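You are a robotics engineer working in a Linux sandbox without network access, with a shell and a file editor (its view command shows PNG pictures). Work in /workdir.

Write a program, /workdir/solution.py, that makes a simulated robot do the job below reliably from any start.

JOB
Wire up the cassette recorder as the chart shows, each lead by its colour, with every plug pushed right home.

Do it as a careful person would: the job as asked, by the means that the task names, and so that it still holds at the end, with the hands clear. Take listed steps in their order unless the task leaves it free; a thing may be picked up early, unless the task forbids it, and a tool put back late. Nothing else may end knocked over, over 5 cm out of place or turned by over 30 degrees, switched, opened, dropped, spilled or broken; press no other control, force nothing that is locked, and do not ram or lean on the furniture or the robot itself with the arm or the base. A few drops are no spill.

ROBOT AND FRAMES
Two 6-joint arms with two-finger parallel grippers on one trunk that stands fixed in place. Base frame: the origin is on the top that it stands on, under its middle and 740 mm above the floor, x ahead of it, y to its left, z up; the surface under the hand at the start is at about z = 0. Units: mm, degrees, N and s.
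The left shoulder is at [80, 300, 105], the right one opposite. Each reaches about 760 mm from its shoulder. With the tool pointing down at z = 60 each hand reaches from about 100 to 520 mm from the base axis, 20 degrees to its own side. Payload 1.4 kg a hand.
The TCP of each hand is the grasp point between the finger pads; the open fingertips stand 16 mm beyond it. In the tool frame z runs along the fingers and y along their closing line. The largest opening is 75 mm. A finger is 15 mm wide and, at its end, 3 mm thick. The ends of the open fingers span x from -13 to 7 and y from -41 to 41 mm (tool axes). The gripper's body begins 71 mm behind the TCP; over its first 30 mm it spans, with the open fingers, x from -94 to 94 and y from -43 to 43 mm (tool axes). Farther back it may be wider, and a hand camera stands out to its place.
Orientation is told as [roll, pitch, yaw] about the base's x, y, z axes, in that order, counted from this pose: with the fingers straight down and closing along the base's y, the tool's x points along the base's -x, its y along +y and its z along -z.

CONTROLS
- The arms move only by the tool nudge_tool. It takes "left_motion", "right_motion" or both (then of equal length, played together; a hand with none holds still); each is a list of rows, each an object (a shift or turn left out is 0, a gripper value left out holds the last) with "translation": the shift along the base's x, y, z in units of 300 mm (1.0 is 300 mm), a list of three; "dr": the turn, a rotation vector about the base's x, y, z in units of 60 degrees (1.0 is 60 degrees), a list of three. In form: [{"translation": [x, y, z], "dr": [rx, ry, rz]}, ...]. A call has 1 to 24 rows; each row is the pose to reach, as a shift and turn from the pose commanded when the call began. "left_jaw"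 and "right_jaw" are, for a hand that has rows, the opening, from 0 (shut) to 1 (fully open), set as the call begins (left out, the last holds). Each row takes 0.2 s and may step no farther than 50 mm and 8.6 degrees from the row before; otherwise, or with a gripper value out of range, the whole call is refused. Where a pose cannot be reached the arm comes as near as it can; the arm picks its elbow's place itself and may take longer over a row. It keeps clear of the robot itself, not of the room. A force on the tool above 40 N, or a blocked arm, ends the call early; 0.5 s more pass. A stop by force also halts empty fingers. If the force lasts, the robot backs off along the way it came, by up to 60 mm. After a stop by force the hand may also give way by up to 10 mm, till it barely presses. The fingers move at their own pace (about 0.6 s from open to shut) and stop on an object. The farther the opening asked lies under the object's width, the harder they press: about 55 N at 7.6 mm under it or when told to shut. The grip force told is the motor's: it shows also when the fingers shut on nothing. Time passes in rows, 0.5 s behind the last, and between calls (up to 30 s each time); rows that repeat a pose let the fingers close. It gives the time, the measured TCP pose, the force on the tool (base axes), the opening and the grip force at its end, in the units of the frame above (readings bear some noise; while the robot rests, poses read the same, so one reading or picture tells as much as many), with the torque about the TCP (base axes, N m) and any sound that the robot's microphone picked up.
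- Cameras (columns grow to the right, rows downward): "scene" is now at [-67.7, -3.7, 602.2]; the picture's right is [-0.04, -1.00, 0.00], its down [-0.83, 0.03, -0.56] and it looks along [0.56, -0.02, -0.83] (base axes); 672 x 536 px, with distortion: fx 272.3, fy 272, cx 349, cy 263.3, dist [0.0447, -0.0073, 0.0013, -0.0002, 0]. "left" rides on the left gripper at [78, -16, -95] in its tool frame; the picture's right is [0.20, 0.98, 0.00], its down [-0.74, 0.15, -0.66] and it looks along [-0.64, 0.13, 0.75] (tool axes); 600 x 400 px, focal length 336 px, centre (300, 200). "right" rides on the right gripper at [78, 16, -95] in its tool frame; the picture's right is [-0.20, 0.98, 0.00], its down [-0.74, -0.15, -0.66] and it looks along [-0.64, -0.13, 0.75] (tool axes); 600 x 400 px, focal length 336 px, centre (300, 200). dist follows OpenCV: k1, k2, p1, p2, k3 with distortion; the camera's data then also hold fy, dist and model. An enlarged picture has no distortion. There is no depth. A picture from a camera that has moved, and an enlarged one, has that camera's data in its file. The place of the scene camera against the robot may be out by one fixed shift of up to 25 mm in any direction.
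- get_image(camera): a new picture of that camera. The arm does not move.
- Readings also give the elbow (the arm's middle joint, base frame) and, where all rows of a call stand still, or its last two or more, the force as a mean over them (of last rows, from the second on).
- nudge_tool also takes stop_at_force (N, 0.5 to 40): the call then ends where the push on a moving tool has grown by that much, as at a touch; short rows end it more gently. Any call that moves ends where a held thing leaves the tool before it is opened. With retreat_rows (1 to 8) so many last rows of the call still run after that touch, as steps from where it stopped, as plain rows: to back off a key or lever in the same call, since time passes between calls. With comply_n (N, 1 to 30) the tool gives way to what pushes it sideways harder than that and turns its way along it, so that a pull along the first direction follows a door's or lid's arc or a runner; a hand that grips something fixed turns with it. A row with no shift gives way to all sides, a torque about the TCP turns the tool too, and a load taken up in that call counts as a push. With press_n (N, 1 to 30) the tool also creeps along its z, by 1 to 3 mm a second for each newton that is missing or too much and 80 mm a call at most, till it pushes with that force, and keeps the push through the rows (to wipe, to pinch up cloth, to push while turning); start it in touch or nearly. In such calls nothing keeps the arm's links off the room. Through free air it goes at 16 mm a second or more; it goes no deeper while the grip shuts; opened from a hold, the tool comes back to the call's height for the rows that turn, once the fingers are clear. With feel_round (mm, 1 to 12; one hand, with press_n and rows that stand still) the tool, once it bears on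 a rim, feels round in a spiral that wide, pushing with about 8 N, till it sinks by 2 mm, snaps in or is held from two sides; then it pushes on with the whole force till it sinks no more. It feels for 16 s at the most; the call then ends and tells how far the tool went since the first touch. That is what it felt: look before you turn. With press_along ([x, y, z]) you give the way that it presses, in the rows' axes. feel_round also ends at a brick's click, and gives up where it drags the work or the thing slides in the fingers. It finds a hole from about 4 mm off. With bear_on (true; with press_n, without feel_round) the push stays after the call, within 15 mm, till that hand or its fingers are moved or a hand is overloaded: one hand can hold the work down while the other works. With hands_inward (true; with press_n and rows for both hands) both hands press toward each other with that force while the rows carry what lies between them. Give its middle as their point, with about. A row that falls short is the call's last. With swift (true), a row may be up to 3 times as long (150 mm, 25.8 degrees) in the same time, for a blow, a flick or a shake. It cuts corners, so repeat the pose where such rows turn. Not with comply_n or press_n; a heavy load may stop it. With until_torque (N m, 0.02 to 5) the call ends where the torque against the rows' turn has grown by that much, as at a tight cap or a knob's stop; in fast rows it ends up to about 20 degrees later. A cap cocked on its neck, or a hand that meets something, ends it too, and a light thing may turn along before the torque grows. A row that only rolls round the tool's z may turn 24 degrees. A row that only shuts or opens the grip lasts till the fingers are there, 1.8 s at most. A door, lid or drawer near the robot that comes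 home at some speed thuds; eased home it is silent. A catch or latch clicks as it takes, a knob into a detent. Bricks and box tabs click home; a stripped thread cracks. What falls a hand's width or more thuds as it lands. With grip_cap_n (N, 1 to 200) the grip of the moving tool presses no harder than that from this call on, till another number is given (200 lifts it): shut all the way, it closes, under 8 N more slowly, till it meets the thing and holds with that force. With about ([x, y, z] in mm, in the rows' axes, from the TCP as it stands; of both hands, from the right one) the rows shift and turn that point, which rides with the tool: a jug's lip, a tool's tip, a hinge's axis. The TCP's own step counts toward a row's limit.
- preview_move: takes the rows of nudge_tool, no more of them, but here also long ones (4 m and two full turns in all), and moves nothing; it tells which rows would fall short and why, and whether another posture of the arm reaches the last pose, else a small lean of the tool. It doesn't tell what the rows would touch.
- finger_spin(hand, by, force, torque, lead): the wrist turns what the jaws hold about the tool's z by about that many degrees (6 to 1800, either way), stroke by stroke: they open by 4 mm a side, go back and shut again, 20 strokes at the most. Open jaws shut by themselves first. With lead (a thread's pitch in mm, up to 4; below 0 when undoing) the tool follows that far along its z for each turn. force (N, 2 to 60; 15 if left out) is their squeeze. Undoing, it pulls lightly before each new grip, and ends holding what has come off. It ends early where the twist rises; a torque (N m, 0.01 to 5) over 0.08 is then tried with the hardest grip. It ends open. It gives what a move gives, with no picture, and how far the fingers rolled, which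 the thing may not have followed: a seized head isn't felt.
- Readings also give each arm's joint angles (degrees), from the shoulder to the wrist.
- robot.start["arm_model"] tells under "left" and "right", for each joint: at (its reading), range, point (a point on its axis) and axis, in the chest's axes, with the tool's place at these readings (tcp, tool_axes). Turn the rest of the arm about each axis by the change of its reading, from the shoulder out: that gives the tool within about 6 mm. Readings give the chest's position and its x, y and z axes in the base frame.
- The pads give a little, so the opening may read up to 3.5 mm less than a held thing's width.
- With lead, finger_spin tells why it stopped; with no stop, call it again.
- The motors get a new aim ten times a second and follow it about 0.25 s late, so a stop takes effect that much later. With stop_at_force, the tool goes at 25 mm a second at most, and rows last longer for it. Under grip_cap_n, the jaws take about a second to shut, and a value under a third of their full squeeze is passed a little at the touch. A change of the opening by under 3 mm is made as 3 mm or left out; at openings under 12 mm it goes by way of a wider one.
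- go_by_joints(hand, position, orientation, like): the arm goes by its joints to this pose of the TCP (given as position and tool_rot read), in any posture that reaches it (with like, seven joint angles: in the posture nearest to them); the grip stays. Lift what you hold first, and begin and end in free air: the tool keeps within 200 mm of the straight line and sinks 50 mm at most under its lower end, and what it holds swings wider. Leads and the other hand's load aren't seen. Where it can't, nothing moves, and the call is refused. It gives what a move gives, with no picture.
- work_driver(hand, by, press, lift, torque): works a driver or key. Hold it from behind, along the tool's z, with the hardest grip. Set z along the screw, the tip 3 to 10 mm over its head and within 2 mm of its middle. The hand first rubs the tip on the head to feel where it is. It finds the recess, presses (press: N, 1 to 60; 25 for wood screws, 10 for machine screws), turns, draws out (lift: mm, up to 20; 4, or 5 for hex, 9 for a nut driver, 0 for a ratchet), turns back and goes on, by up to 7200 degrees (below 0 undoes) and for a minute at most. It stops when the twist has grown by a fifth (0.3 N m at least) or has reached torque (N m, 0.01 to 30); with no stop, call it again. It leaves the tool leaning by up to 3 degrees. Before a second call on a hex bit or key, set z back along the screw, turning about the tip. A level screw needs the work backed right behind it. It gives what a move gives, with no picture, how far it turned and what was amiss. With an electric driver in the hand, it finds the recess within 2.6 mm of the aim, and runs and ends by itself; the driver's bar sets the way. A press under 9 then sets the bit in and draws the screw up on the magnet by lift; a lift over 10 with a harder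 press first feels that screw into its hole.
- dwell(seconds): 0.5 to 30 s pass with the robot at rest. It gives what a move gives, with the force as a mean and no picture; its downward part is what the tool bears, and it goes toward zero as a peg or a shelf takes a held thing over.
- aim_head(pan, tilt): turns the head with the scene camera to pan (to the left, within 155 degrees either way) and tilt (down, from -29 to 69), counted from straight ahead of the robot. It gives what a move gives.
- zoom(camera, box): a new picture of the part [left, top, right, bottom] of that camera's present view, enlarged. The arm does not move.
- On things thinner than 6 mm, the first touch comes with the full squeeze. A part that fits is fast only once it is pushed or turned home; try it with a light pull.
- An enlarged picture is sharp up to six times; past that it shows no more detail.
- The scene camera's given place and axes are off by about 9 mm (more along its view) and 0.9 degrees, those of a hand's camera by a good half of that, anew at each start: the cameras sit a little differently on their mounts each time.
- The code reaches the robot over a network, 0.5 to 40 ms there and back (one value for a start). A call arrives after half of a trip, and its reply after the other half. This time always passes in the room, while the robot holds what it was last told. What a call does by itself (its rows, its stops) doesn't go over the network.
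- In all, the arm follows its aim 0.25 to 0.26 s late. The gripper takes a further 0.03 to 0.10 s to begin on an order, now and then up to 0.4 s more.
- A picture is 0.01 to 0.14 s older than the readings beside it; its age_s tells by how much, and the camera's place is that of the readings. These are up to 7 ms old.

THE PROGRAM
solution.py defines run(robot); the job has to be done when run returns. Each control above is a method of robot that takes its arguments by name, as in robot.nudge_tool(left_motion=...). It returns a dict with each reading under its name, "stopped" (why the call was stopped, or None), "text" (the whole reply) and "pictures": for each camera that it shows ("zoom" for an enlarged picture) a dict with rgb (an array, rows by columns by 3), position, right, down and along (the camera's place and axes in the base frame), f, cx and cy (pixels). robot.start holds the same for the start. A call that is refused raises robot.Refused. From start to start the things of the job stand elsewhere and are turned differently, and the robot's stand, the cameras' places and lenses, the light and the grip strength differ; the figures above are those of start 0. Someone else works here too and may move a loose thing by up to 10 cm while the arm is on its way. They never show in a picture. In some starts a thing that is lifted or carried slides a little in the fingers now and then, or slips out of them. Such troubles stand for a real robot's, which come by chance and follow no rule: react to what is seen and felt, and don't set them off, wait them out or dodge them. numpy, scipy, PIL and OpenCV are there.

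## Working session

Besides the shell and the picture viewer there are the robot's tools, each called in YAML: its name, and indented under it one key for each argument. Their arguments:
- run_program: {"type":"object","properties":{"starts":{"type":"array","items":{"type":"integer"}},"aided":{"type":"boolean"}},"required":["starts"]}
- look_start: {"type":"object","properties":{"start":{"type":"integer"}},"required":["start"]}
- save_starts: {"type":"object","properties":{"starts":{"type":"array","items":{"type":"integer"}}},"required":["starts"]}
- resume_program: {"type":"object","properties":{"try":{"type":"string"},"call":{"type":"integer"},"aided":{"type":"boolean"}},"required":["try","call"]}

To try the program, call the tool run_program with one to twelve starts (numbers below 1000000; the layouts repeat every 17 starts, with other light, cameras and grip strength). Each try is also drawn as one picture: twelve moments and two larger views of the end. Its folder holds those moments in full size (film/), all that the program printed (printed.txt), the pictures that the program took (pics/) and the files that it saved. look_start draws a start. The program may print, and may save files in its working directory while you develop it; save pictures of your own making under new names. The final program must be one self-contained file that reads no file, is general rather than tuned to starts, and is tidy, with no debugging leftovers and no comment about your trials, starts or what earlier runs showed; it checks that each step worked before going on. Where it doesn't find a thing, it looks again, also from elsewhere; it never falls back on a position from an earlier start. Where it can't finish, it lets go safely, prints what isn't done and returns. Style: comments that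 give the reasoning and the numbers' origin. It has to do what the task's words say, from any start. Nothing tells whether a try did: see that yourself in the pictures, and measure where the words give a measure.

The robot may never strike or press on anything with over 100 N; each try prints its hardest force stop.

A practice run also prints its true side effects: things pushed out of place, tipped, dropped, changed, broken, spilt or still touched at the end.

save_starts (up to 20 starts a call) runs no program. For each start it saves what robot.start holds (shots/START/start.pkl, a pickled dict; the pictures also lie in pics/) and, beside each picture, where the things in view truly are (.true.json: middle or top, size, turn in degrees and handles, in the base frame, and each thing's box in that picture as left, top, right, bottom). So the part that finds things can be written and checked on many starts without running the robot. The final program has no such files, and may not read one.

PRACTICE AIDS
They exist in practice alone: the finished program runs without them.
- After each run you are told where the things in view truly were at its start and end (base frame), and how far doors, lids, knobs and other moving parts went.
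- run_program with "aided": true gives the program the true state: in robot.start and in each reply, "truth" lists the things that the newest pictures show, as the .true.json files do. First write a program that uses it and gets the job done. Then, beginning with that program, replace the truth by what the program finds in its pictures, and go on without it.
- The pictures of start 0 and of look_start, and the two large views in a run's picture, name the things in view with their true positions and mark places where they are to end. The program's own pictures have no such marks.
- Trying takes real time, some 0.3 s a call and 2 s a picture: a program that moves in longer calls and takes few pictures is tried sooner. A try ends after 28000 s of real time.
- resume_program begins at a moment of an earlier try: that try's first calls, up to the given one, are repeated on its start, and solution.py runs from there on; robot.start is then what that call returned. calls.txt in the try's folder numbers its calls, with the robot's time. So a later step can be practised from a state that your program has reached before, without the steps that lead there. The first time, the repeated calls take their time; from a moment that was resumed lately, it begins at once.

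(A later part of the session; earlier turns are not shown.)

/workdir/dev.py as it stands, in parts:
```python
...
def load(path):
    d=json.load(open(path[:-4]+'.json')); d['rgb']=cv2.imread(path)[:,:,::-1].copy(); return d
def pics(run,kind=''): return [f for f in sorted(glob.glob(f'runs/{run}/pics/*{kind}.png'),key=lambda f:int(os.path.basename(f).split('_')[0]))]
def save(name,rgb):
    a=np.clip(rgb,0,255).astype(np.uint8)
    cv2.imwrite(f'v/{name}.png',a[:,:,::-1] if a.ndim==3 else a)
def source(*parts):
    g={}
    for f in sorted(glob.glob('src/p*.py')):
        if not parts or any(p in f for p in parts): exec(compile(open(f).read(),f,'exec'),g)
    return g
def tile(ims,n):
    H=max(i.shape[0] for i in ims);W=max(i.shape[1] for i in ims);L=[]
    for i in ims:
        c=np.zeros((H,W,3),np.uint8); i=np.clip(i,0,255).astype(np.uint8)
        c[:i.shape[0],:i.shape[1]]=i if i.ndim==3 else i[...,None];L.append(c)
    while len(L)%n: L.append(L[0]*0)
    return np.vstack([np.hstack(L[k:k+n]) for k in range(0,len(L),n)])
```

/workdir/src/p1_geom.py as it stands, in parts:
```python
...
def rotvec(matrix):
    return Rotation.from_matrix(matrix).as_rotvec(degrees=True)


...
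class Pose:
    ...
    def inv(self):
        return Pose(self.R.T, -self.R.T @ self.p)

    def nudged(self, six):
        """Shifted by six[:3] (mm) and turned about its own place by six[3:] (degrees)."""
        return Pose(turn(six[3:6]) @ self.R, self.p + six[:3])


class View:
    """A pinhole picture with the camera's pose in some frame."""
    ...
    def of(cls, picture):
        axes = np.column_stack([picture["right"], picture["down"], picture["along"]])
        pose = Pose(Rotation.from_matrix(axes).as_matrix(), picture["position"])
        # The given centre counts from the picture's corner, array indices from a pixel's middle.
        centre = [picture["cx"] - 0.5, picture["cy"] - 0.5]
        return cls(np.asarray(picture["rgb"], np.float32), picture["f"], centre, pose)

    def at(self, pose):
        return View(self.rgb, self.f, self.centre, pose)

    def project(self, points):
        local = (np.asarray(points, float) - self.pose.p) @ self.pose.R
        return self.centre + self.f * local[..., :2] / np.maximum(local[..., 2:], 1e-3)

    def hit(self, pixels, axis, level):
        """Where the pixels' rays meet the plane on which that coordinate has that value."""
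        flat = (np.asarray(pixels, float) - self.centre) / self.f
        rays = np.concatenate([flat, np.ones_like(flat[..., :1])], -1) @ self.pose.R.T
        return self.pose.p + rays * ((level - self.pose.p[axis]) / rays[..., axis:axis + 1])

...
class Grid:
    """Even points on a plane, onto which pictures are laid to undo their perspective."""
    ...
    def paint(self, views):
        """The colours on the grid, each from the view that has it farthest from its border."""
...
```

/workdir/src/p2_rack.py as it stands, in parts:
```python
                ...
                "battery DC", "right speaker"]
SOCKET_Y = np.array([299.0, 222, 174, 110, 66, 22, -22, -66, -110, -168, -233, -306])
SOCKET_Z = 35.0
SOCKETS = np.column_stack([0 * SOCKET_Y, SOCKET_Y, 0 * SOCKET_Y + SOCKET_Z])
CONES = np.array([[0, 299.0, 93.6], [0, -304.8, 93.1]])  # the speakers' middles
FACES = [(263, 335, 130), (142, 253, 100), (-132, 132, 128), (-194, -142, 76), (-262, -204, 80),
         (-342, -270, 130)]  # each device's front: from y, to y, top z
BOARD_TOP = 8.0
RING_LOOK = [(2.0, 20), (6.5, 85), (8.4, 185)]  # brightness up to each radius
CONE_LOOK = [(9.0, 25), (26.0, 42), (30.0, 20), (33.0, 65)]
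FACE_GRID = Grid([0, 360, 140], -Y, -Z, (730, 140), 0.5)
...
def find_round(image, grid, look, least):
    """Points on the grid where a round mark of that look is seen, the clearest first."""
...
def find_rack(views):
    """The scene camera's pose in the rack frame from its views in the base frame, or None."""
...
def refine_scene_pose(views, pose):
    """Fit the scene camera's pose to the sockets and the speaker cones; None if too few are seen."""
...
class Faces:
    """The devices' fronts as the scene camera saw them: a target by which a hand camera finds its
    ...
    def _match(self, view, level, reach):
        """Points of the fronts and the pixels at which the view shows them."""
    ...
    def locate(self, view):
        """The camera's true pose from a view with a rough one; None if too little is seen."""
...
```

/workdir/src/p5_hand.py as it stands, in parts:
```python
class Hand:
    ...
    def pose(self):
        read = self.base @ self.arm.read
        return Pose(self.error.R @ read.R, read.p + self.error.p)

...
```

```bash
cd /workdir && cat src/p4_arm.py src/p5_hand.py xs.py dev.py e.py vw.sh tile.py; cat t.py
```

```text
# ---------------------------------------------------------------- the arms

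TOOL_DOWN = np.diag([-1.0, 1.0, -1.0])
JOINTS = [0, 1, 3, 4, 5, 6]  # the third of the seven readings belongs to no joint


def tool_axes(lean, yaw):
    """The tool with its fingers leaning forward by that much, toward that heading."""
    return turn(yaw * Z) @ turn(-lean * Y) @ TOOL_DOWN


class Arm:
    """One arm in the frame of its own readings."""

    def __init__(self, robot, side):
        self.robot, self.side = robot, side
        self.model = robot.start["arm_model"][side]
        self.chest = Pose(np.transpose(robot.start["chest axes"]), robot.start["chest position"])
        self.take(robot.start)
        self.aim = self.read  # what the motors were last told

    def take(self, reply):
        angles = Rotation.from_euler("xyz", reply[self.side + "_tool_rot"], degrees=True)
        self.read = Pose(angles.as_matrix() @ TOOL_DOWN, reply[self.side + "_position"])
        self.joints = np.array(reply[self.side + "_joint angles"])[JOINTS]
        self.force = np.array(reply[self.side + "_ft_force"])
        self.width = reply[self.side + "_gripper_width"]
        self.reply = reply

    def chain(self, joints):
        """The tool's pose at these joint angles, and each joint's axis and a point on it."""
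        carried, axes, points = self.chest, [], []
        for angle, i in zip(joints, JOINTS):
            axis, point = unit(np.array(self.model["axis"][i])), np.array(self.model["point"][i])
            axes.append(carried.R @ axis)
            points.append(carried(point))
            R = turn(axis * (angle - self.model["at"][i]))
            carried = carried @ Pose(R, point - R @ point)
        tool = Pose(Rotation.from_matrix(np.transpose(self.model["tool_axes"])).as_matrix(),
                    self.model["tcp"])
        return carried @ tool, np.array(axes), np.array(points)

    def solve(self, pose):
        """The joint angles for a pose, nearest to the present ones."""
        joints = self.joints.copy()
        for _ in range(12):
            tool, axes, points = self.chain(joints)
            jacobian = np.vstack([np.radians(np.cross(axes, tool.p - points)).T, axes.T])
            step = np.linalg.lstsq(jacobian, np.r_[pose.p - tool.p, rotvec(pose.R @ tool.R.T)], rcond=1e-4)[0]
            joints += step / max(1, abs(step).max() / 15)
            if abs(step).max() < 1e-3:
                break
        return joints

    def rows(self, poses):
        return [{"translation": ((pose.p - self.aim.p) / 300).tolist(),
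                 "dr": (rotvec(pose.R @ self.aim.R.T) / 60).tolist()} for pose in poses]

    def send(self, poses, jaw=None, **options):
        """Play these poses as rows.  False if the arm was stopped or fell short."""
        for first in range(0, len(poses), 24):
            batch = poses[first:first + 24]
            request = {self.side + "_motion": self.rows(batch), **options}
            if jaw is not None:
                request[self.side + "_jaw"] = jaw / 75
            reply = self.robot.nudge_tool(**request)
            self.take(reply)
            if reply["stopped"] or self.side + " hand out of reach" in reply["text"]:
                self.aim = self.read
                return False
            self.aim = batch[-1]
        return True

    def line(self, start, end, step=30.0):
        """Poses from one to the other, in steps well under a row's 50 mm and 8.6 degrees."""
        twist = rotvec(end.R @ start.R.T)
        count = int(np.ceil(max(np.linalg.norm(end.p - start.p) / step, np.linalg.norm(twist) / 7, 1)))
        return [start.nudged(np.r_[end.p - start.p, twist] * k / count) for k in range(1, count + 1)]

    def move(self, pose, step=30.0, jaw=None, settle=False):
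        poses = self.line(self.aim, pose, step)
        return self.send(poses + (self.shake(pose) if settle else []) + [pose], jaw)

    def shake(self, pose):
        """Friction holds each joint up to half a degree off its aim, which is 3 mm at the fingers.
        A fading shake of all joints leaves them at their aims, to about half a millimetre."""
        joints = self.solve(pose)
        return [self.chain(joints + size * (-1) ** k)[0] for k, size in enumerate(np.linspace(1.0, 0.2, 8))]


class Hand:
    """An arm in the rack frame, with its readings put right by what its camera sees."""

    def __init__(self, robot, side):
        self.robot, self.side, self.arm = robot, side, Arm(robot, side)
        self.out = 1 if side == "left" else -1  # the way along y that is its own side
        self.mount = self.arm.read.inv() @ View.of(robot.start["pictures"][side]).pose
        self.base = Pose(np.eye(3), np.zeros(3))  # the base frame in the rack frame
        self.faces = None
        self.error = Pose(np.eye(3), np.zeros(3))  # true less read: a turn about the TCP and a shift
        self.sag = np.zeros(6)  # read less aimed, at rest

    @property
    def pose(self):
        read = self.base @ self.arm.read
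        return Pose(self.error.R @ read.R, read.p + self.error.p)

    def aim_for(self, pose):
        """The command that brings the tool to that true pose."""
        read = self.base.inv() @ Pose(self.error.R.T @ pose.R, pose.p - self.error.p)
        return read.nudged(-self.sag)

    def go(self, pose, step=30.0, jaw=None, settle=False):
        done = self.arm.move(self.aim_for(pose), step, jaw, settle)
        if done and settle:
            read, aim = self.arm.read, self.arm.aim
            self.sag = np.r_[read.p - aim.p, rotvec(read.R @ aim.R.T)]
        return done

    def picture(self, box=None):
        """A view of the hand's camera, with the pose that it is believed to have."""
        if box is None:
            picture = self.robot.get_image(camera=self.side)["pictures"][self.side]
        else:
            picture = self.robot.zoom(camera=self.side, box=box)["pictures"]["zoom"]
        return View.of(picture).at(self.pose @ self.mount)

    def look(self):
        """Find the true pose by the devices' fronts.  Gives the view, or None if they weren't found."""
        view = self.picture()
        camera = self.faces.locate(view)
        if camera is None:
            return None
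        tool, read = camera @ self.mount.inv(), self.base @ self.arm.read
        self.error = Pose(tool.R @ read.R.T, tool.p - read.p)
        return view.at(camera)

    def park(self):
        """Up and aside, where the arm hides nothing from the scene camera."""
        arm = self.arm
        if arm.read.p[2] < 150:
            lean = max(20.0, np.degrees(np.arcsin(arm.read.R[0, 2])))
            arm.move(Pose(tool_axes(lean, 0), [min(arm.read.p[0], 300), arm.read.p[1], 170]))
        arm.move(Pose(tool_axes(55, 10 * self.out), [290, 350 * self.out, 280]), step=45)


def scene_zoom(robot, camera, point, half_width):
    """An enlarged scene picture about a point of camera's frame, that wide (mm) to each side."""
    size = np.array(camera.rgb.shape[1::-1])
    depth = (np.asarray(point) - camera.pose.p) @ camera.pose.R[:, 2]
    half = max(camera.f * half_width / depth, size[0] / 12) * size / size[0]
    middle = np.clip(camera.project(point), half, size - half)
    box = np.r_[middle - half, middle + half].astype(int).tolist()
    return View.of(robot.zoom(camera="scene", box=box)["pictures"]["zoom"]).at(camera.pose)


import pickle
np.set_printoptions(precision=2,suppress=True,linewidth=200)
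def setup(robot):
    H=[Hand(robot,'left'),Hand(robot,'right')]
    for h in H: h.park()
    robot.aim_head(pan=0,tilt=52)
    cam=View.of(robot.get_image(camera='scene')['pictures']['scene'])
    vs=[scene_zoom(robot,cam,[370,y,20],250) for y in (280,-40,-340)]
    p=find_rack(vs); c=cam.at(p)
    vs=[scene_zoom(robot,c,[0,y,65],150) for y in (235,0,-235)]
    p=refine_scene_pose(vs,p); rack=cam.pose@p.inv()
    flat=Pose(turn(rotvec(rack.R)*Z),rack.p*[1,1,0]); print('rack',rack.p,rotvec(rack.R))
    F=Faces([v.at(p) for v in vs])
    for h in H: h.faces=F; h.base=flat.inv()
    return H,cam.at(p),F
def eul(R): return Rotation.from_matrix(R@TOOL_DOWN).as_euler('xyz',degrees=True)
def show(h,tag=''):
    print(tag,h.side[0],h.arm.reply['time_s'],'p',h.pose.p,eul(h.pose.R),'F',h.arm.force,'err',h.error.p,rotvec(h.error.R),h.arm.reply['stopped'] or '')
import json,glob,os,cv2,numpy as np
np.set_printoptions(precision=2,suppress=True,linewidth=200)
def load(path):
    d=json.load(open(path[:-4]+'.json')); d['rgb']=cv2.imread(path)[:,:,::-1].copy(); return d
def pics(run,kind=''): return [f for f in sorted(glob.glob(f'runs/{run}/pics/*{kind}.png'),key=lambda f:int(os.path.basename(f).split('_')[0]))]
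def save(name,rgb):
    a=np.clip(rgb,0,255).astype(np.uint8)
    cv2.imwrite(f'v/{name}.png',a[:,:,::-1] if a.ndim==3 else a)
def source(*parts):
    g={}
    for f in sorted(glob.glob('src/p*.py')):
        if not parts or any(p in f for p in parts): exec(compile(open(f).read(),f,'exec'),g)
    return g
def tile(ims,n):
    H=max(i.shape[0] for i in ims);W=max(i.shape[1] for i in ims);L=[]
    for i in ims:
        c=np.zeros((H,W,3),np.uint8); i=np.clip(i,0,255).astype(np.uint8)
        c[:i.shape[0],:i.shape[1]]=i if i.ndim==3 else i[...,None];L.append(c)
    while len(L)%n: L.append(L[0]*0)
    return np.vstack([np.hstack(L[k:k+n]) for k in range(0,len(L),n)])
def run(robot):
    H,cam,F=setup(robot)
    for h in H:
        for y in (290,200,110,20):
            h.go(Pose(tool_axes(42,0),[-90,y*h.out,110]),jaw=75 if y==290 else 0)
            if y==290: h.picture([160,90,460,290] if h.out>0 else [140,90,440,290])
            h.go(Pose(tool_axes(42,0),[-75,y*h.out,60]),jaw=0)
            ok=h.look(); show(h,str(ok is not None))
        if h.out>0:
            for lean in (35,40,45):
                h.go(Pose(tool_axes(lean,0),[-55,44,45]),settle=True); h.look()
                h.go(Pose(tool_axes(lean,0),[-55,44,44]),settle=True); h.look()
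                for x in range(-47,0,4):
                    h.go(Pose(tool_axes(lean,0),[x,44,44]))
                    if h.arm.force[0]<-4: break
                h.look(); show(h,f'lean {lean}')
                h.go(Pose(tool_axes(lean,0),[-55,44,44]))
            for lean in (42,46,50):
                h.go(Pose(tool_axes(lean,0),[-45,250,45]),settle=True); h.look()
                for z in range(30,-5,-4):
                    h.go(Pose(tool_axes(lean,0),[-45,250,z]))
                    if h.arm.force[2]>3: break
                h.look(); show(h,f'down lean {lean}')
                h.go(Pose(tool_axes(lean,0),[-45,250,45]))
        h.park()
#!/bin/bash
# usage: vw.sh ncols [grep-pattern] : tiles the last run's pictures
d=$(ls -d runs/* | tail -1)
python3 tile.py v/a.png $1 $(ls $d/pics/*.png | grep -v /000_ | grep -E "${2:-.}")
import sys,cv2,numpy as np
out=sys.argv[1]; n=int(sys.argv[2]); fs=sys.argv[3:]
ims=[cv2.imread(f) for f in fs]
H=max(i.shape[0] for i in ims);W=max(i.shape[1] for i in ims)
L=[]
for f,i in zip(fs,ims):
    c=np.zeros((H,W,3),np.uint8);c[:i.shape[0],:i.shape[1]]=i
    cv2.putText(c,f.split('/')[-1][:-4],(4,16),0,0.55,(0,255,255),2);L.append(c)
while len(L)%n: L.append(L[0]*0)
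cv2.imwrite(out,np.vstack([np.hstack(L[k:k+n]) for k in range(0,len(L),n)]))
from dev import *
import pickle
g=source('p1','p2','p4'); globals().update(g)
D=[]
for i in range(17):
    s=pickle.load(open(f'shots/{i}/start.pkl','rb'))
    for h in ('left','right'):
        tool=Pose(Rotation.from_euler('xyz',s[h+'_tool_rot'],degrees=True).as_matrix()@TOOL_DOWN,s[h+'_position'])
        v=View.of(s['pictures'][h]); D.append((i,h,v.at(tool.inv()@v.pose)))
print([ (round(d[2].f),d[2].pose.p.round(1).tolist()) for d in D[:6]])
def outline(m,w):
    t=m[:5]; xf=m[5:8]
    P=[[6,t[4],-20],[6,t[3],-10],[6,t[2],0],[6,t[1],9],[6,t[0],16],[6,0,16],[xf[0],0,16],[xf[1],0,6],[xf[2],0,-6]]
    P=np.array(P,float); P[:,1]+=w/2
    return P
def samples(m,w):
    P=outline(m,w); n=[3,3,3,4,3,3,3,3]
    A=np.concatenate([P[k]+(P[k+1]-P[k])*((np.arange(n[k])+.5)/n[k])[:,None] for k in range(8)])
    T=np.concatenate([np.tile(unit(P[k+1]-P[k]),(n[k],1)) for k in range(8)])
    return np.r_[A,A*[1,-1,1]],np.r_[T,T*[1,-1,1]]
def score(v,img,A,T,shifts,d):
    t=unit(v.project(A+T)-v.project(A)); nn=t[:,::-1]*[1,-1]*d
    px=v.project(A-shifts[:,None])
    return np.tanh(np.linalg.norm(sample(img,px+nn)-sample(img,px-nn),axis=-1)/0.5).mean(-1)
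m=np.array([2.5,4,6,9,14,-4.5,-11,-19.])
imgs=[np.log(cv2.GaussianBlur(d[2].rgb,(0,0),.7)+20) for d in D]
S=[]
for (i,h,v),img in zip(D,imgs):
    G=np.stack(np.meshgrid(np.arange(-12,12.1,.8),np.arange(-12,12.1,.8),np.arange(-16,16.1,2)),-1).reshape(-1,3)@v.pose.R.T
    A,T=samples(m,75); sc=score(v,img,A,T,G,2); S.append(G[sc.argmax()])
for it in range(4):
    A,T=samples(m,75); Q=[]
    for k,((i,h,v),img) in enumerate(zip(D,imgs)):
        r=minimize(lambda x:-score(v,img,A,T,x[None],1)[0],S[k],method='Nelder-Mead',options=dict(initial_simplex=S[k]+np.r_[np.zeros((1,3)),np.eye(3)*.7],xatol=.02,fatol=1e-4)); S[k]=r.x; Q.append(-r.fun)
    def tot(m):
        A,T=samples(m,75); return -np.mean([score(d[2],img,A,T,s[None],1)[0] for d,img,s in zip(D,imgs,S)])
    for j in range(8):
        c=[tot(m+np.eye(8)[j]*e) for e in np.arange(-2,2.1,.2)]; m[j]+=np.arange(-2,2.1,.2)[np.argmin(c)]
    print(m,tot(m))
S=np.array(S); print(S.mean(0),S.std(0),S[:2],S[20:22],np.array(Q))
ims=[]
for k in list(range(0,34,3)):
    v=D[k][2]; im=cv2.resize(v.rgb[110:250,170:430].astype(np.uint8),None,fx=2,fy=2,interpolation=cv2.INTER_CUBIC)
    for p in v.project(A-S[k]): cv2.circle(im,tuple(((p-[170,110])*2+.5).round().astype(int)),1,(0,255,0),-1)
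    ims.append(im)
save('a',tile(ims,3))
```

```bash
cd /workdir && ls runs/012_start0/pics | head -80; ls runs/010_start0/pics; ls runs/009_start2/pics; ls shots/0 shots/0/pics; python3 -c "
import json;d=json.load(open('shots/0/pics/000_scene.true.json'));print(json.dumps(d)[:2500])"
```

```text
000_left.json
000_left.png
000_right.json
000_right.png
000_scene.json
000_scene.png
007_scene.json
007_scene.png
008_zoom.json
008_zoom.png
009_zoom.json
009_zoom.png
010_zoom.json
010_zoom.png
011_zoom.json
011_zoom.png
012_zoom.json
012_zoom.png
013_zoom.json
013_zoom.png
015_zoom.json
015_zoom.png
017_left.json
017_left.png
021_left.json
021_left.png
024_left.json
024_left.png
028_left.json
028_left.png
030_left.json
030_left.png
033_left.json
033_left.png
039_left.json
039_left.png
043_left.json
043_left.png
046_left.json
046_left.png
056_left.json
056_left.png
060_left.json
060_left.png
062_left.json
062_left.png
074_left.json
074_left.png
078_left.json
078_left.png
086_left.json
086_left.png
089_left.json
089_left.png
097_left.json
097_left.png
101_left.json
101_left.png
110_left.json
110_left.png
117_zoom.json
117_zoom.png
119_right.json
119_right.png
122_right.json
122_right.png
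126_right.json
126_right.png
129_right.json
129_right.png
032_zoom.json
032_zoom.png
035_zoom.json
035_zoom.png
036_left.json
036_left.png
038_zoom.json
038_zoom.png
039_left.json
039_left.png
040_zoom.json
040_zoom.png
000_left.json
000_left.png
000_right.json
000_right.png
000_scene.json
000_scene.png
007_scene.json
007_scene.png
008_zoom.json
008_zoom.png
009_zoom.json
009_zoom.png
010_zoom.json
010_zoom.png
011_zoom.json
011_zoom.png
shots/0:
pics
start.pkl

shots/0/pics:
000_left.json
000_left.png
000_left.true.json
000_right.json
000_right.png
000_right.true.json
000_scene.json
000_scene.png
000_scene.true.json
{"time_s": 0.0, "things": [{"name": "white lead", "centre": [229.0, 98.0, 3.0], "corners": [[176.0, 111.0, 2.0], [188.0, 61.0, 2.0], [307.0, 87.0, 6.0], [293.0, 146.0, 6.0]], "top_z": 7.0, "box": [286, 273, 321, 325]}, {"name": "white plug", "centre": [316.0, 151.0, 6.0], "size": [13.0, 13.0, 52.0], "yaw": -76.0, "tilt": 90, "foot_top_z": [-2.0, 15.0], "box": [283, 263, 289, 279]}, {"name": "white plug", "centre": [331.0, 93.0, 6.0], "size": [13.0, 13.0, 52.0], "yaw": -76.0, "tilt": 90, "foot_top_z": [-2.0, 15.0], "box": [305, 258, 312, 274]}, {"name": "red lead", "centre": [215.0, -8.0, 3.0], "corners": [[159.0, 6.0, 2.0], [161.0, -34.0, 2.0], [291.0, -31.0, 6.0], [286.0, 29.0, 6.0]], "top_z": 7.0, "box": [332, 278, 364, 331]}, {"name": "red plug", "centre": [310.0, 31.0, 6.0], "size": [13.0, 13.0, 52.0], "yaw": -85.0, "tilt": 90, "foot_top_z": [-2.0, 15.0], "box": [329, 263, 336, 281]}, {"name": "red plug", "centre": [315.0, -28.0, 6.0], "size": [13.0, 13.0, 52.0], "yaw": -85.0, "tilt": 90, "foot_top_z": [-2.0, 15.0], "box": [352, 261, 359, 278]}, {"name": "blue lead", "centre": [177.0, 239.0, 3.0], "corners": [[124.0, 221.0, 2.0], [248.0, 204.0, 6.0], [252.0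, 264.0, 6.0], [131.0, 267.0, 2.0]], "top_z": 7.0, "box": [221, 294, 261, 351]}, {"name": "blue plug", "centre": [276.0, 262.0, 6.0], "size": [13.0, 13.0, 52.0], "yaw": -94.0, "tilt": 90, "foot_top_z": [-2.0, 15.0], "box": [234, 275, 243, 295]}, {"name": "blue plug", "centre": [272.0, 202.0, 6.0], "size": [13.0, 13.0, 52.0], "yaw": -94.0, "tilt": 90, "foot_top_z": [-2.0, 15.0], "box": [259, 277, 266, 295]}, {"name": "green lead", "centre": [245.0, -361.0, 3.0], "corners": [[191.0, -356.0, 2.0], [209.0, -403.0, 2.0], [324.0, -362.0, 6.0], [302.0, -306.0, 6.0]], "top_z": 7.0, "box": [463, 265, 515, 314]}, {"name": "green plug", "centre": [324.0, -298.0, 6.0], "size": [13.0, 13.0, 52.0], "yaw": -69.0, "tilt": 90, "foot_top_z": [-2.0, 15.0], "box": [451, 258, 464, 274]}, {"name": "green plug", "centre": [346.0, -353.0, 6.0], "size": [13.0, 13.0, 52.0], "yaw": -69.0, "tilt": 90, "foot_top_z": [-2.0, 15.0], "box": [470, 251, 484, 266]}, {"name": "yellow lead", "centre": [227.0, -121.0, 3.0], "corners": [[169.0, -111.0, 2.0], [175.0, -150.0, 2.0], [304.0, -138.0, 6.0], [294.0, -79.0, 6.0]], "top_z": 7.0, "box": [375, 273, 413, 325]}, {"name": "yellow plug", "centre": [318.0, -75.0, 6.0], "size": [13.0, 13.0, 52.0], "yaw": -81.0, "tilt": 90, "foot_top_z": [-2.0, 15.0], "box": [370, 260, 377, 278]}, {"name": 
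```

View /workdir/start0/pics/000_scene.png

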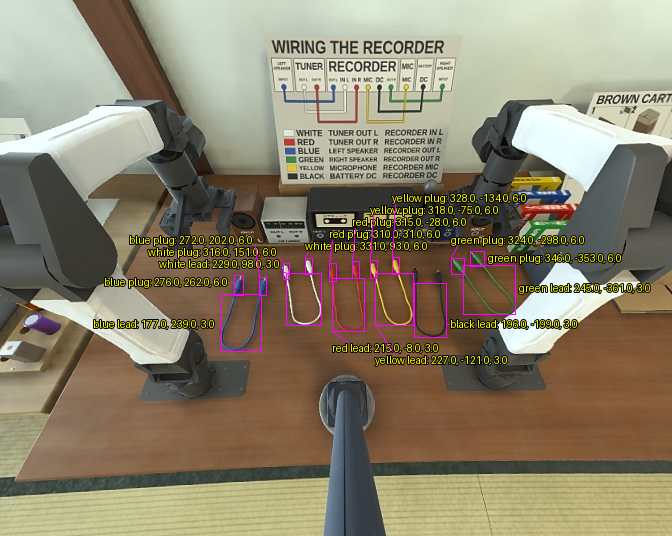

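```bash
cd /workdir && ls runs/010_start0/pics/*.png runs/008_start0/pics/*.png; python3 tile.py v/a.png 2 runs/012_start0/pics/009_zoom.png runs/012_start0/pics/012_zoom.png runs/010_start0/pics/035_zoom.png runs/010_start0/pics/036_left.png
```

```text
runs/008_start0/pics/021_left.png
runs/008_start0/pics/022_zoom.png
runs/008_start0/pics/024_zoom.png
runs/008_start0/pics/025_zoom.png
runs/008_start0/pics/029_left.png
runs/008_start0/pics/030_zoom.png
runs/008_start0/pics/031_zoom.png
runs/008_start0/pics/032_scene.png
runs/010_start0/pics/032_zoom.png
runs/010_start0/pics/035_zoom.png
runs/010_start0/pics/036_left.png
runs/010_start0/pics/038_zoom.png
runs/010_start0/pics/039_left.png
runs/010_start0/pics/040_zoom.png
```

View /workdir/v/a.png

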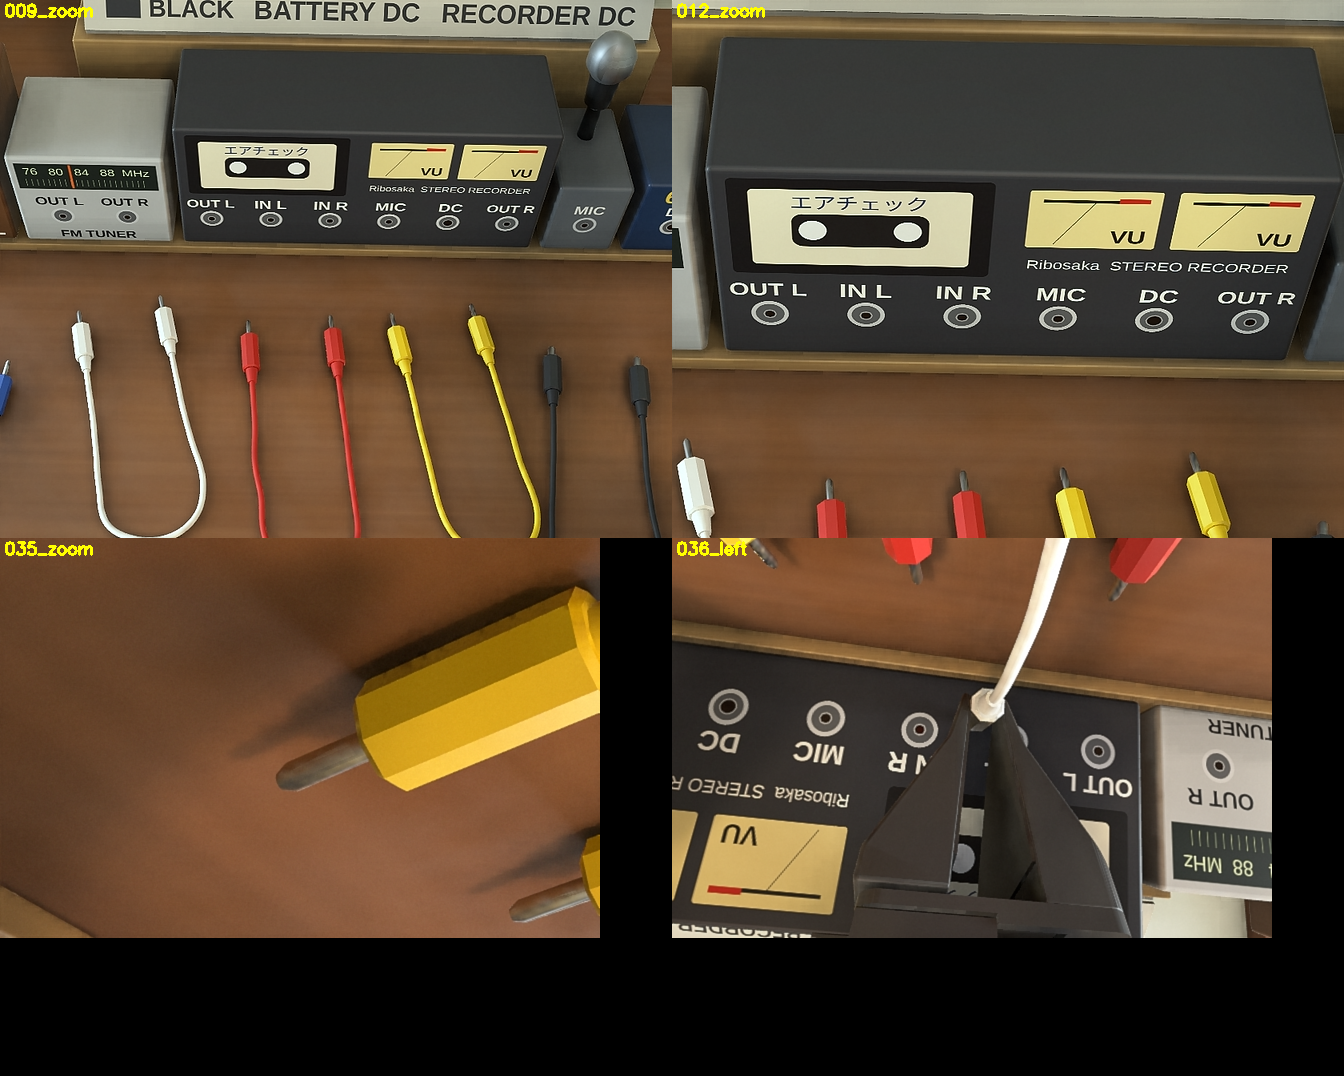

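```bash
cd /workdir && cp t.py old_finger_fit.py && cat > t.py <<'EOF'
from dev import *
g=source('p1','p2','p4'); globals().update(g)
for run in ('012_start0','012_start10'):
    Zs=[View.of(load(f)) for f in pics(run,'zoom')]
    p=find_rack(Zs[:3]); vs=Zs[3:6]; p=refine_scene_pose(vs,p); rack=Zs[0].pose@p.inv()
    F=Faces([v.at(p) for v in vs]); M=[]
    for f in pics(run,'left')[1:]+pics(run,'right')[1:]:
        v=View.of(load(f)); v=v.at(rack.inv()@v.pose); q=F.locate(v)
        if q is None: continue
        P,Q=F._match(v.at(q),1,1.5); ok=np.linalg.norm(P-Q,axis=1)<0.6
        M.append((v.at(q),vs[0].at(p).project(P[ok]),v.at(q).project(Q[ok])))
    M=M[:8]+M[-8:]
    face=FACE_GRID.paint([v.at(p) for v in vs])[0]
    R=find_round(face,FACE_GRID,RING_LOOK,.55); C=find_round(face,FACE_GRID,CONE_LOOK,.55)
    R=np.array([R[np.linalg.norm(R-s,axis=1).argmin()] for s in SOCKETS]); C=np.array([C[np.linalg.norm(C-s,axis=1).argmin()] for s in CONES])
    Rp=vs[0].at(p).project(R); Cp=vs[0].at(p).project(C)
    def err(x):
        sc=vs[0].at(p.nudged(x[:6])); out=[((sc.hit(Rp,0,0)-SOCKETS)[3:9,1:]*30).ravel()]
        for k,(v,a,b) in enumerate(M): out.append((sc.hit(a,0,0)-v.at(v.pose.nudged(x[6+6*k:12+6*k])).hit(b,0,0))[:,1:].ravel())
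        return np.concatenate(out)
    r=least_squares(err,np.zeros(6+6*len(M)),loss='soft_l1',f_scale=.2)
    sc=vs[0].at(p.nudged(r.x[:6])); print(run,len(M),r.x[:6],np.median(abs(r.fun)),np.median(abs(err(r.x*0))))
    print(sc.hit(Rp,0,0)[:,1:].T,sc.hit(Cp,0,0)[:,1:])
    rk=Zs[0].pose@sc.pose.inv(); print(rk.p,rotvec(rk.R))
EOF
time python3 t.py
```

```text
012_start0 16 [-1.09  9.13 -4.2  -0.54 -0.27 -0.47] 0.03627066669977452 0.09017571061868068
[[ 297.03  220.99  172.96  110.     66.02   21.97  -21.99  -66.02 -110.   -168.1  -233.03 -307.06]
 [  34.99   34.94   34.96   35.     35.     35.     35.     35.04   34.98   34.89   34.92   34.87]] [[ 297.12   92.97]
 [-307.1    92.8 ]]
[404.94 -54.27   2.27] [ 0.62  0.7  -0.82]
012_start10 16 [-0.74  8.77 -3.75 -0.54 -0.24 -0.45] 0.0399281455805891 0.09065083786837747
[[ 297.    220.98  172.95  110.     66.03   21.99  -22.    -66.03 -109.99 -168.07 -233.01 -307.03]
 [  34.99   34.97   34.96   35.     35.     35.     34.99   35.03   35.     34.99   35.05   35.  ]] [[ 297.09   93.  ]
 [-307.06   92.92]]
[396.41 -53.15  22.08] [ 0.07 -0.03 -0.44]
real	0m23.640s
user	0m26.945s
sys	0m0.899s
```

```bash
cd /workdir && python3 - <<'EOF'
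import re
s=open('src/p2_rack.py').read()
s=s.replace("[299.0, 222, 174, 110, 66, 22, -22, -66, -110, -168, -233, -306]","[297.0, 221, 173, 110, 66, 22, -22, -66, -110, -168, -233, -307]")
s=s.replace("[[0, 299.0, 93.6], [0, -304.8, 93.1]]","[[0, 297.0, 93], [0, -307, 93]]")
s=s.replace("(263, 335, 130), (142, 253, 100)","(261, 333, 130), (142, 252, 100)").replace("(-342, -270, 130)","(-343, -271, 130)")
open('src/p2_rack.py','w').write(s)
EOF
python3 tile.py v/a.png 3 runs/008_start0/pics/021_left.png runs/008_start0/pics/022_zoom.png runs/008_start0/pics/024_zoom.png runs/008_start0/pics/025_zoom.png runs/008_start0/pics/030_zoom.png runs/010_start0/pics/038_zoom.png; ls runs/007_start0/pics
```

```text
000_left.json
000_left.png
000_right.json
000_right.png
000_scene.json
000_scene.png
003_left.json
003_left.png
006_left.json
006_left.png
008_zoom.json
008_zoom.png
018_left.json
018_left.png
019_zoom.json
019_zoom.png
```

View /workdir/v/a.png

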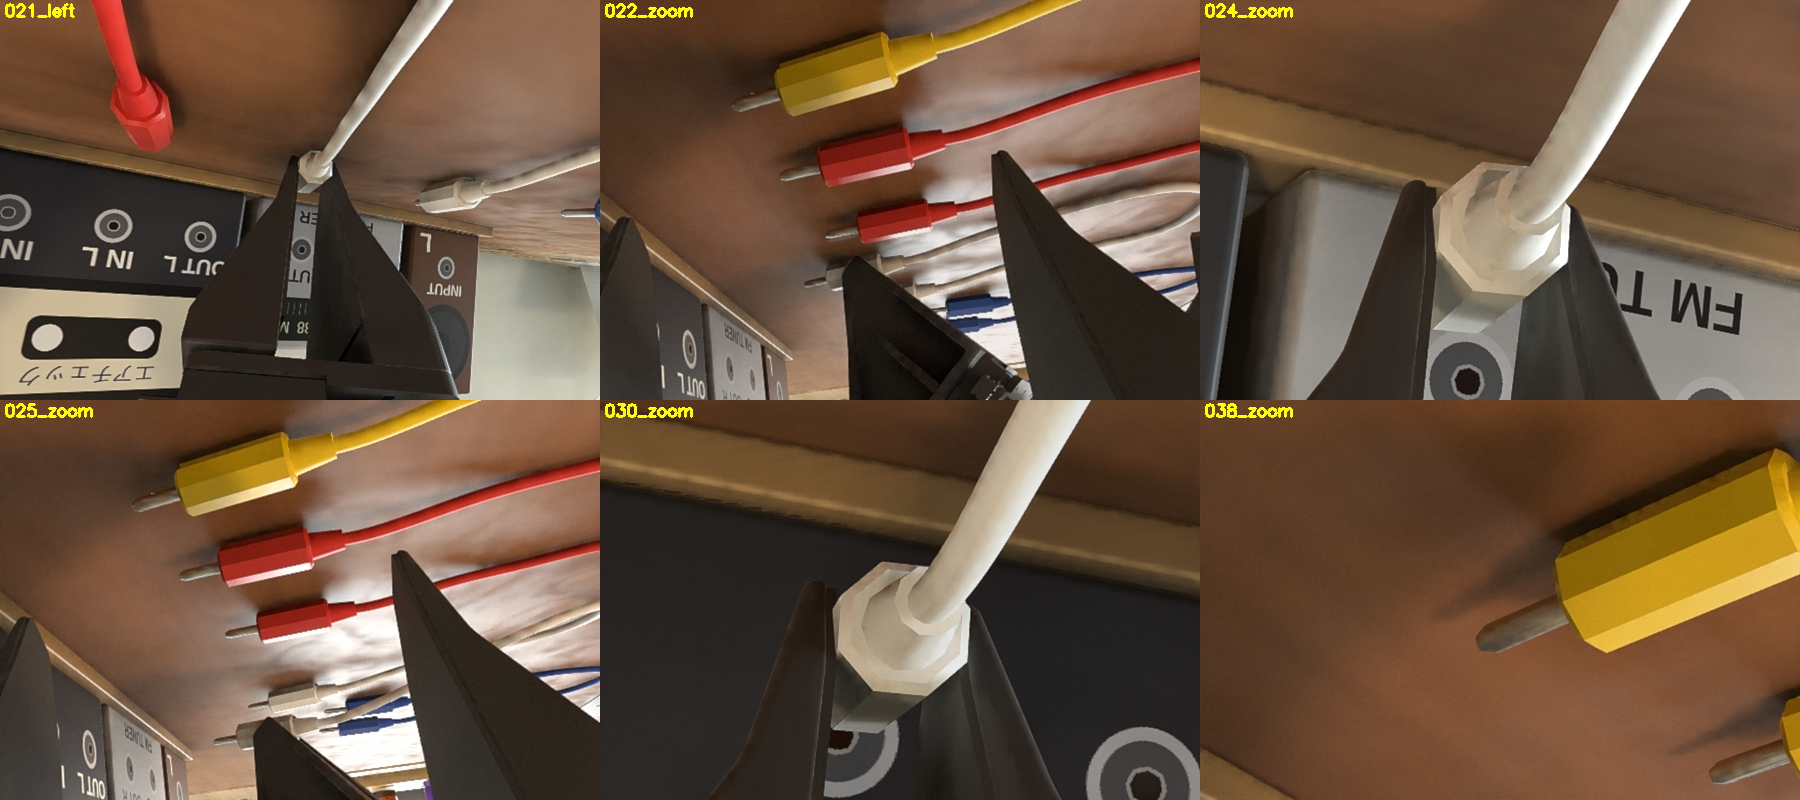

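```bash
cd /workdir && cat > t.py <<'EOF'
from dev import *
import pickle
g=source('p1','p2','p4'); globals().update(g)
D={}
ims=[]
for run in sorted(glob.glob('runs/009*')+glob.glob('runs/011*')+['runs/012_start10']):
    run=run[5:]
    Zs=[View.of(load(f)) for f in pics(run,'zoom')][:6]
    Zs=[z for z in Zs if np.linalg.norm(z.pose.p-Zs[0].pose.p)<1]
    p=find_rack(Zs[:3]); p=refine_scene_pose(Zs[3:] if len(Zs)==6 else Zs[:3],p)
    print(run,len(Zs),[round(z.f) for z in Zs],p.p)
    G=Grid([20,480,8],-Y,-X,(920,340),1.0)
    im,seen=G.paint([z.at(p) for z in Zs[:3]]); ims.append(im)
    D[run]=[(z.rgb.astype(np.uint8),z.f,z.centre,p.R,p.p) for z in Zs]
pickle.dump(D,open('v/survey.pkl','wb'))
save('a',tile(ims,2))
EOF
time python3 t.py
```

```text
009_start11 4 [1023, 1019, 1023, 617] [-466.28  155.75  593.86]
009_start15 4 [1020, 1026, 1028, 620] [-464.32   44.56  580.92]
009_start2 4 [1024, 1024, 1024, 617] [-463.66  -52.9   583.57]
009_start3 4 [1022, 1022, 1022, 619] [-474.84  -50.56  601.57]
009_start7 4 [1026, 1022, 1026, 618] [-459.96  159.55  590.36]Traceback (most recent call last):
  File "/workdir/t.py", line 10, in <module>
    p=find_rack(Zs[:3]); p=refine_scene_pose(Zs[3:] if len(Zs)==6 else Zs[:3],p)
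  File "src/p2_rack.py", line 42, in find_rack
    camera = views[0]
             ~~~~~^^^
IndexError: list index out of range

real	0m5.177s
user	0m5.001s
sys	0m0.338s
```

View /workdir/v/a.png

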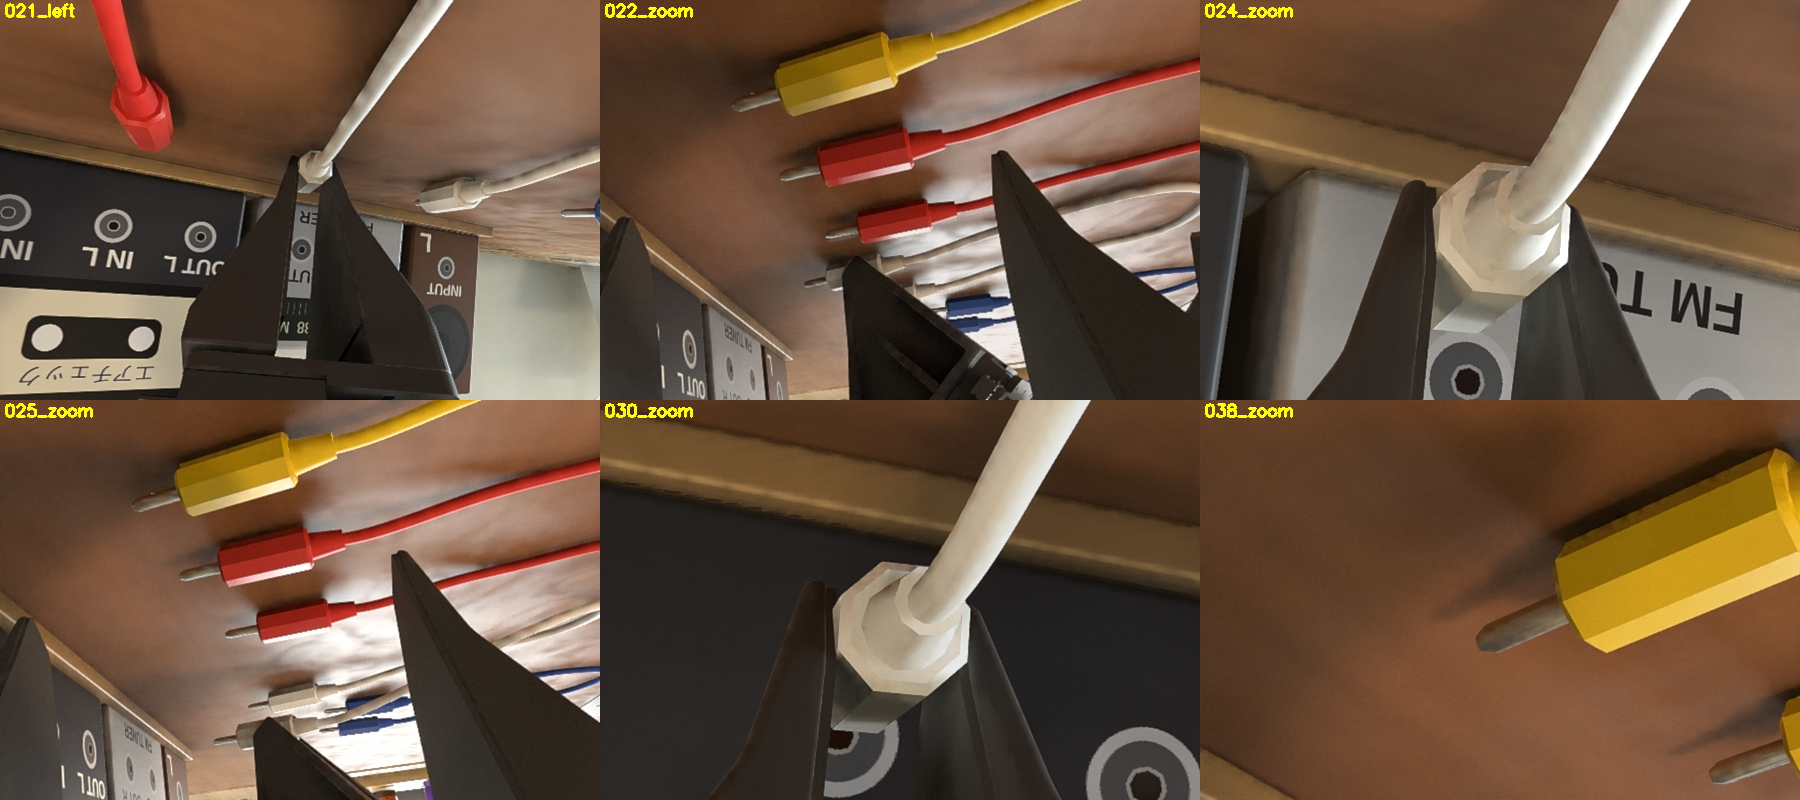

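```bash
cd /workdir && sed -i "s/+glob.glob('runs\/011\*')+\['runs\/012_start10'\]/+['runs\/012_start10','runs\/012_start0']/" t.py && time python3 t.py
```

```text
009_start11 4 [1023, 1019, 1023, 617] [-466.28  155.75  593.86]
009_start15 4 [1020, 1026, 1028, 620] [-464.32   44.56  580.92]
009_start2 4 [1024, 1024, 1024, 617] [-463.66  -52.9   583.57]
009_start3 4 [1022, 1022, 1022, 619] [-474.84  -50.56  601.57]
009_start7 4 [1026, 1022, 1026, 618] [-459.96  159.55  590.36]
012_start0 6 [991, 989, 986, 1622, 1609, 1593] [-473.97   54.36  600.58]
012_start10 6 [989, 988, 989, 1546, 1556, 1565] [-457.72   50.52  587.14]
real	0m6.621s
user	0m6.316s
sys	0m0.451s
```

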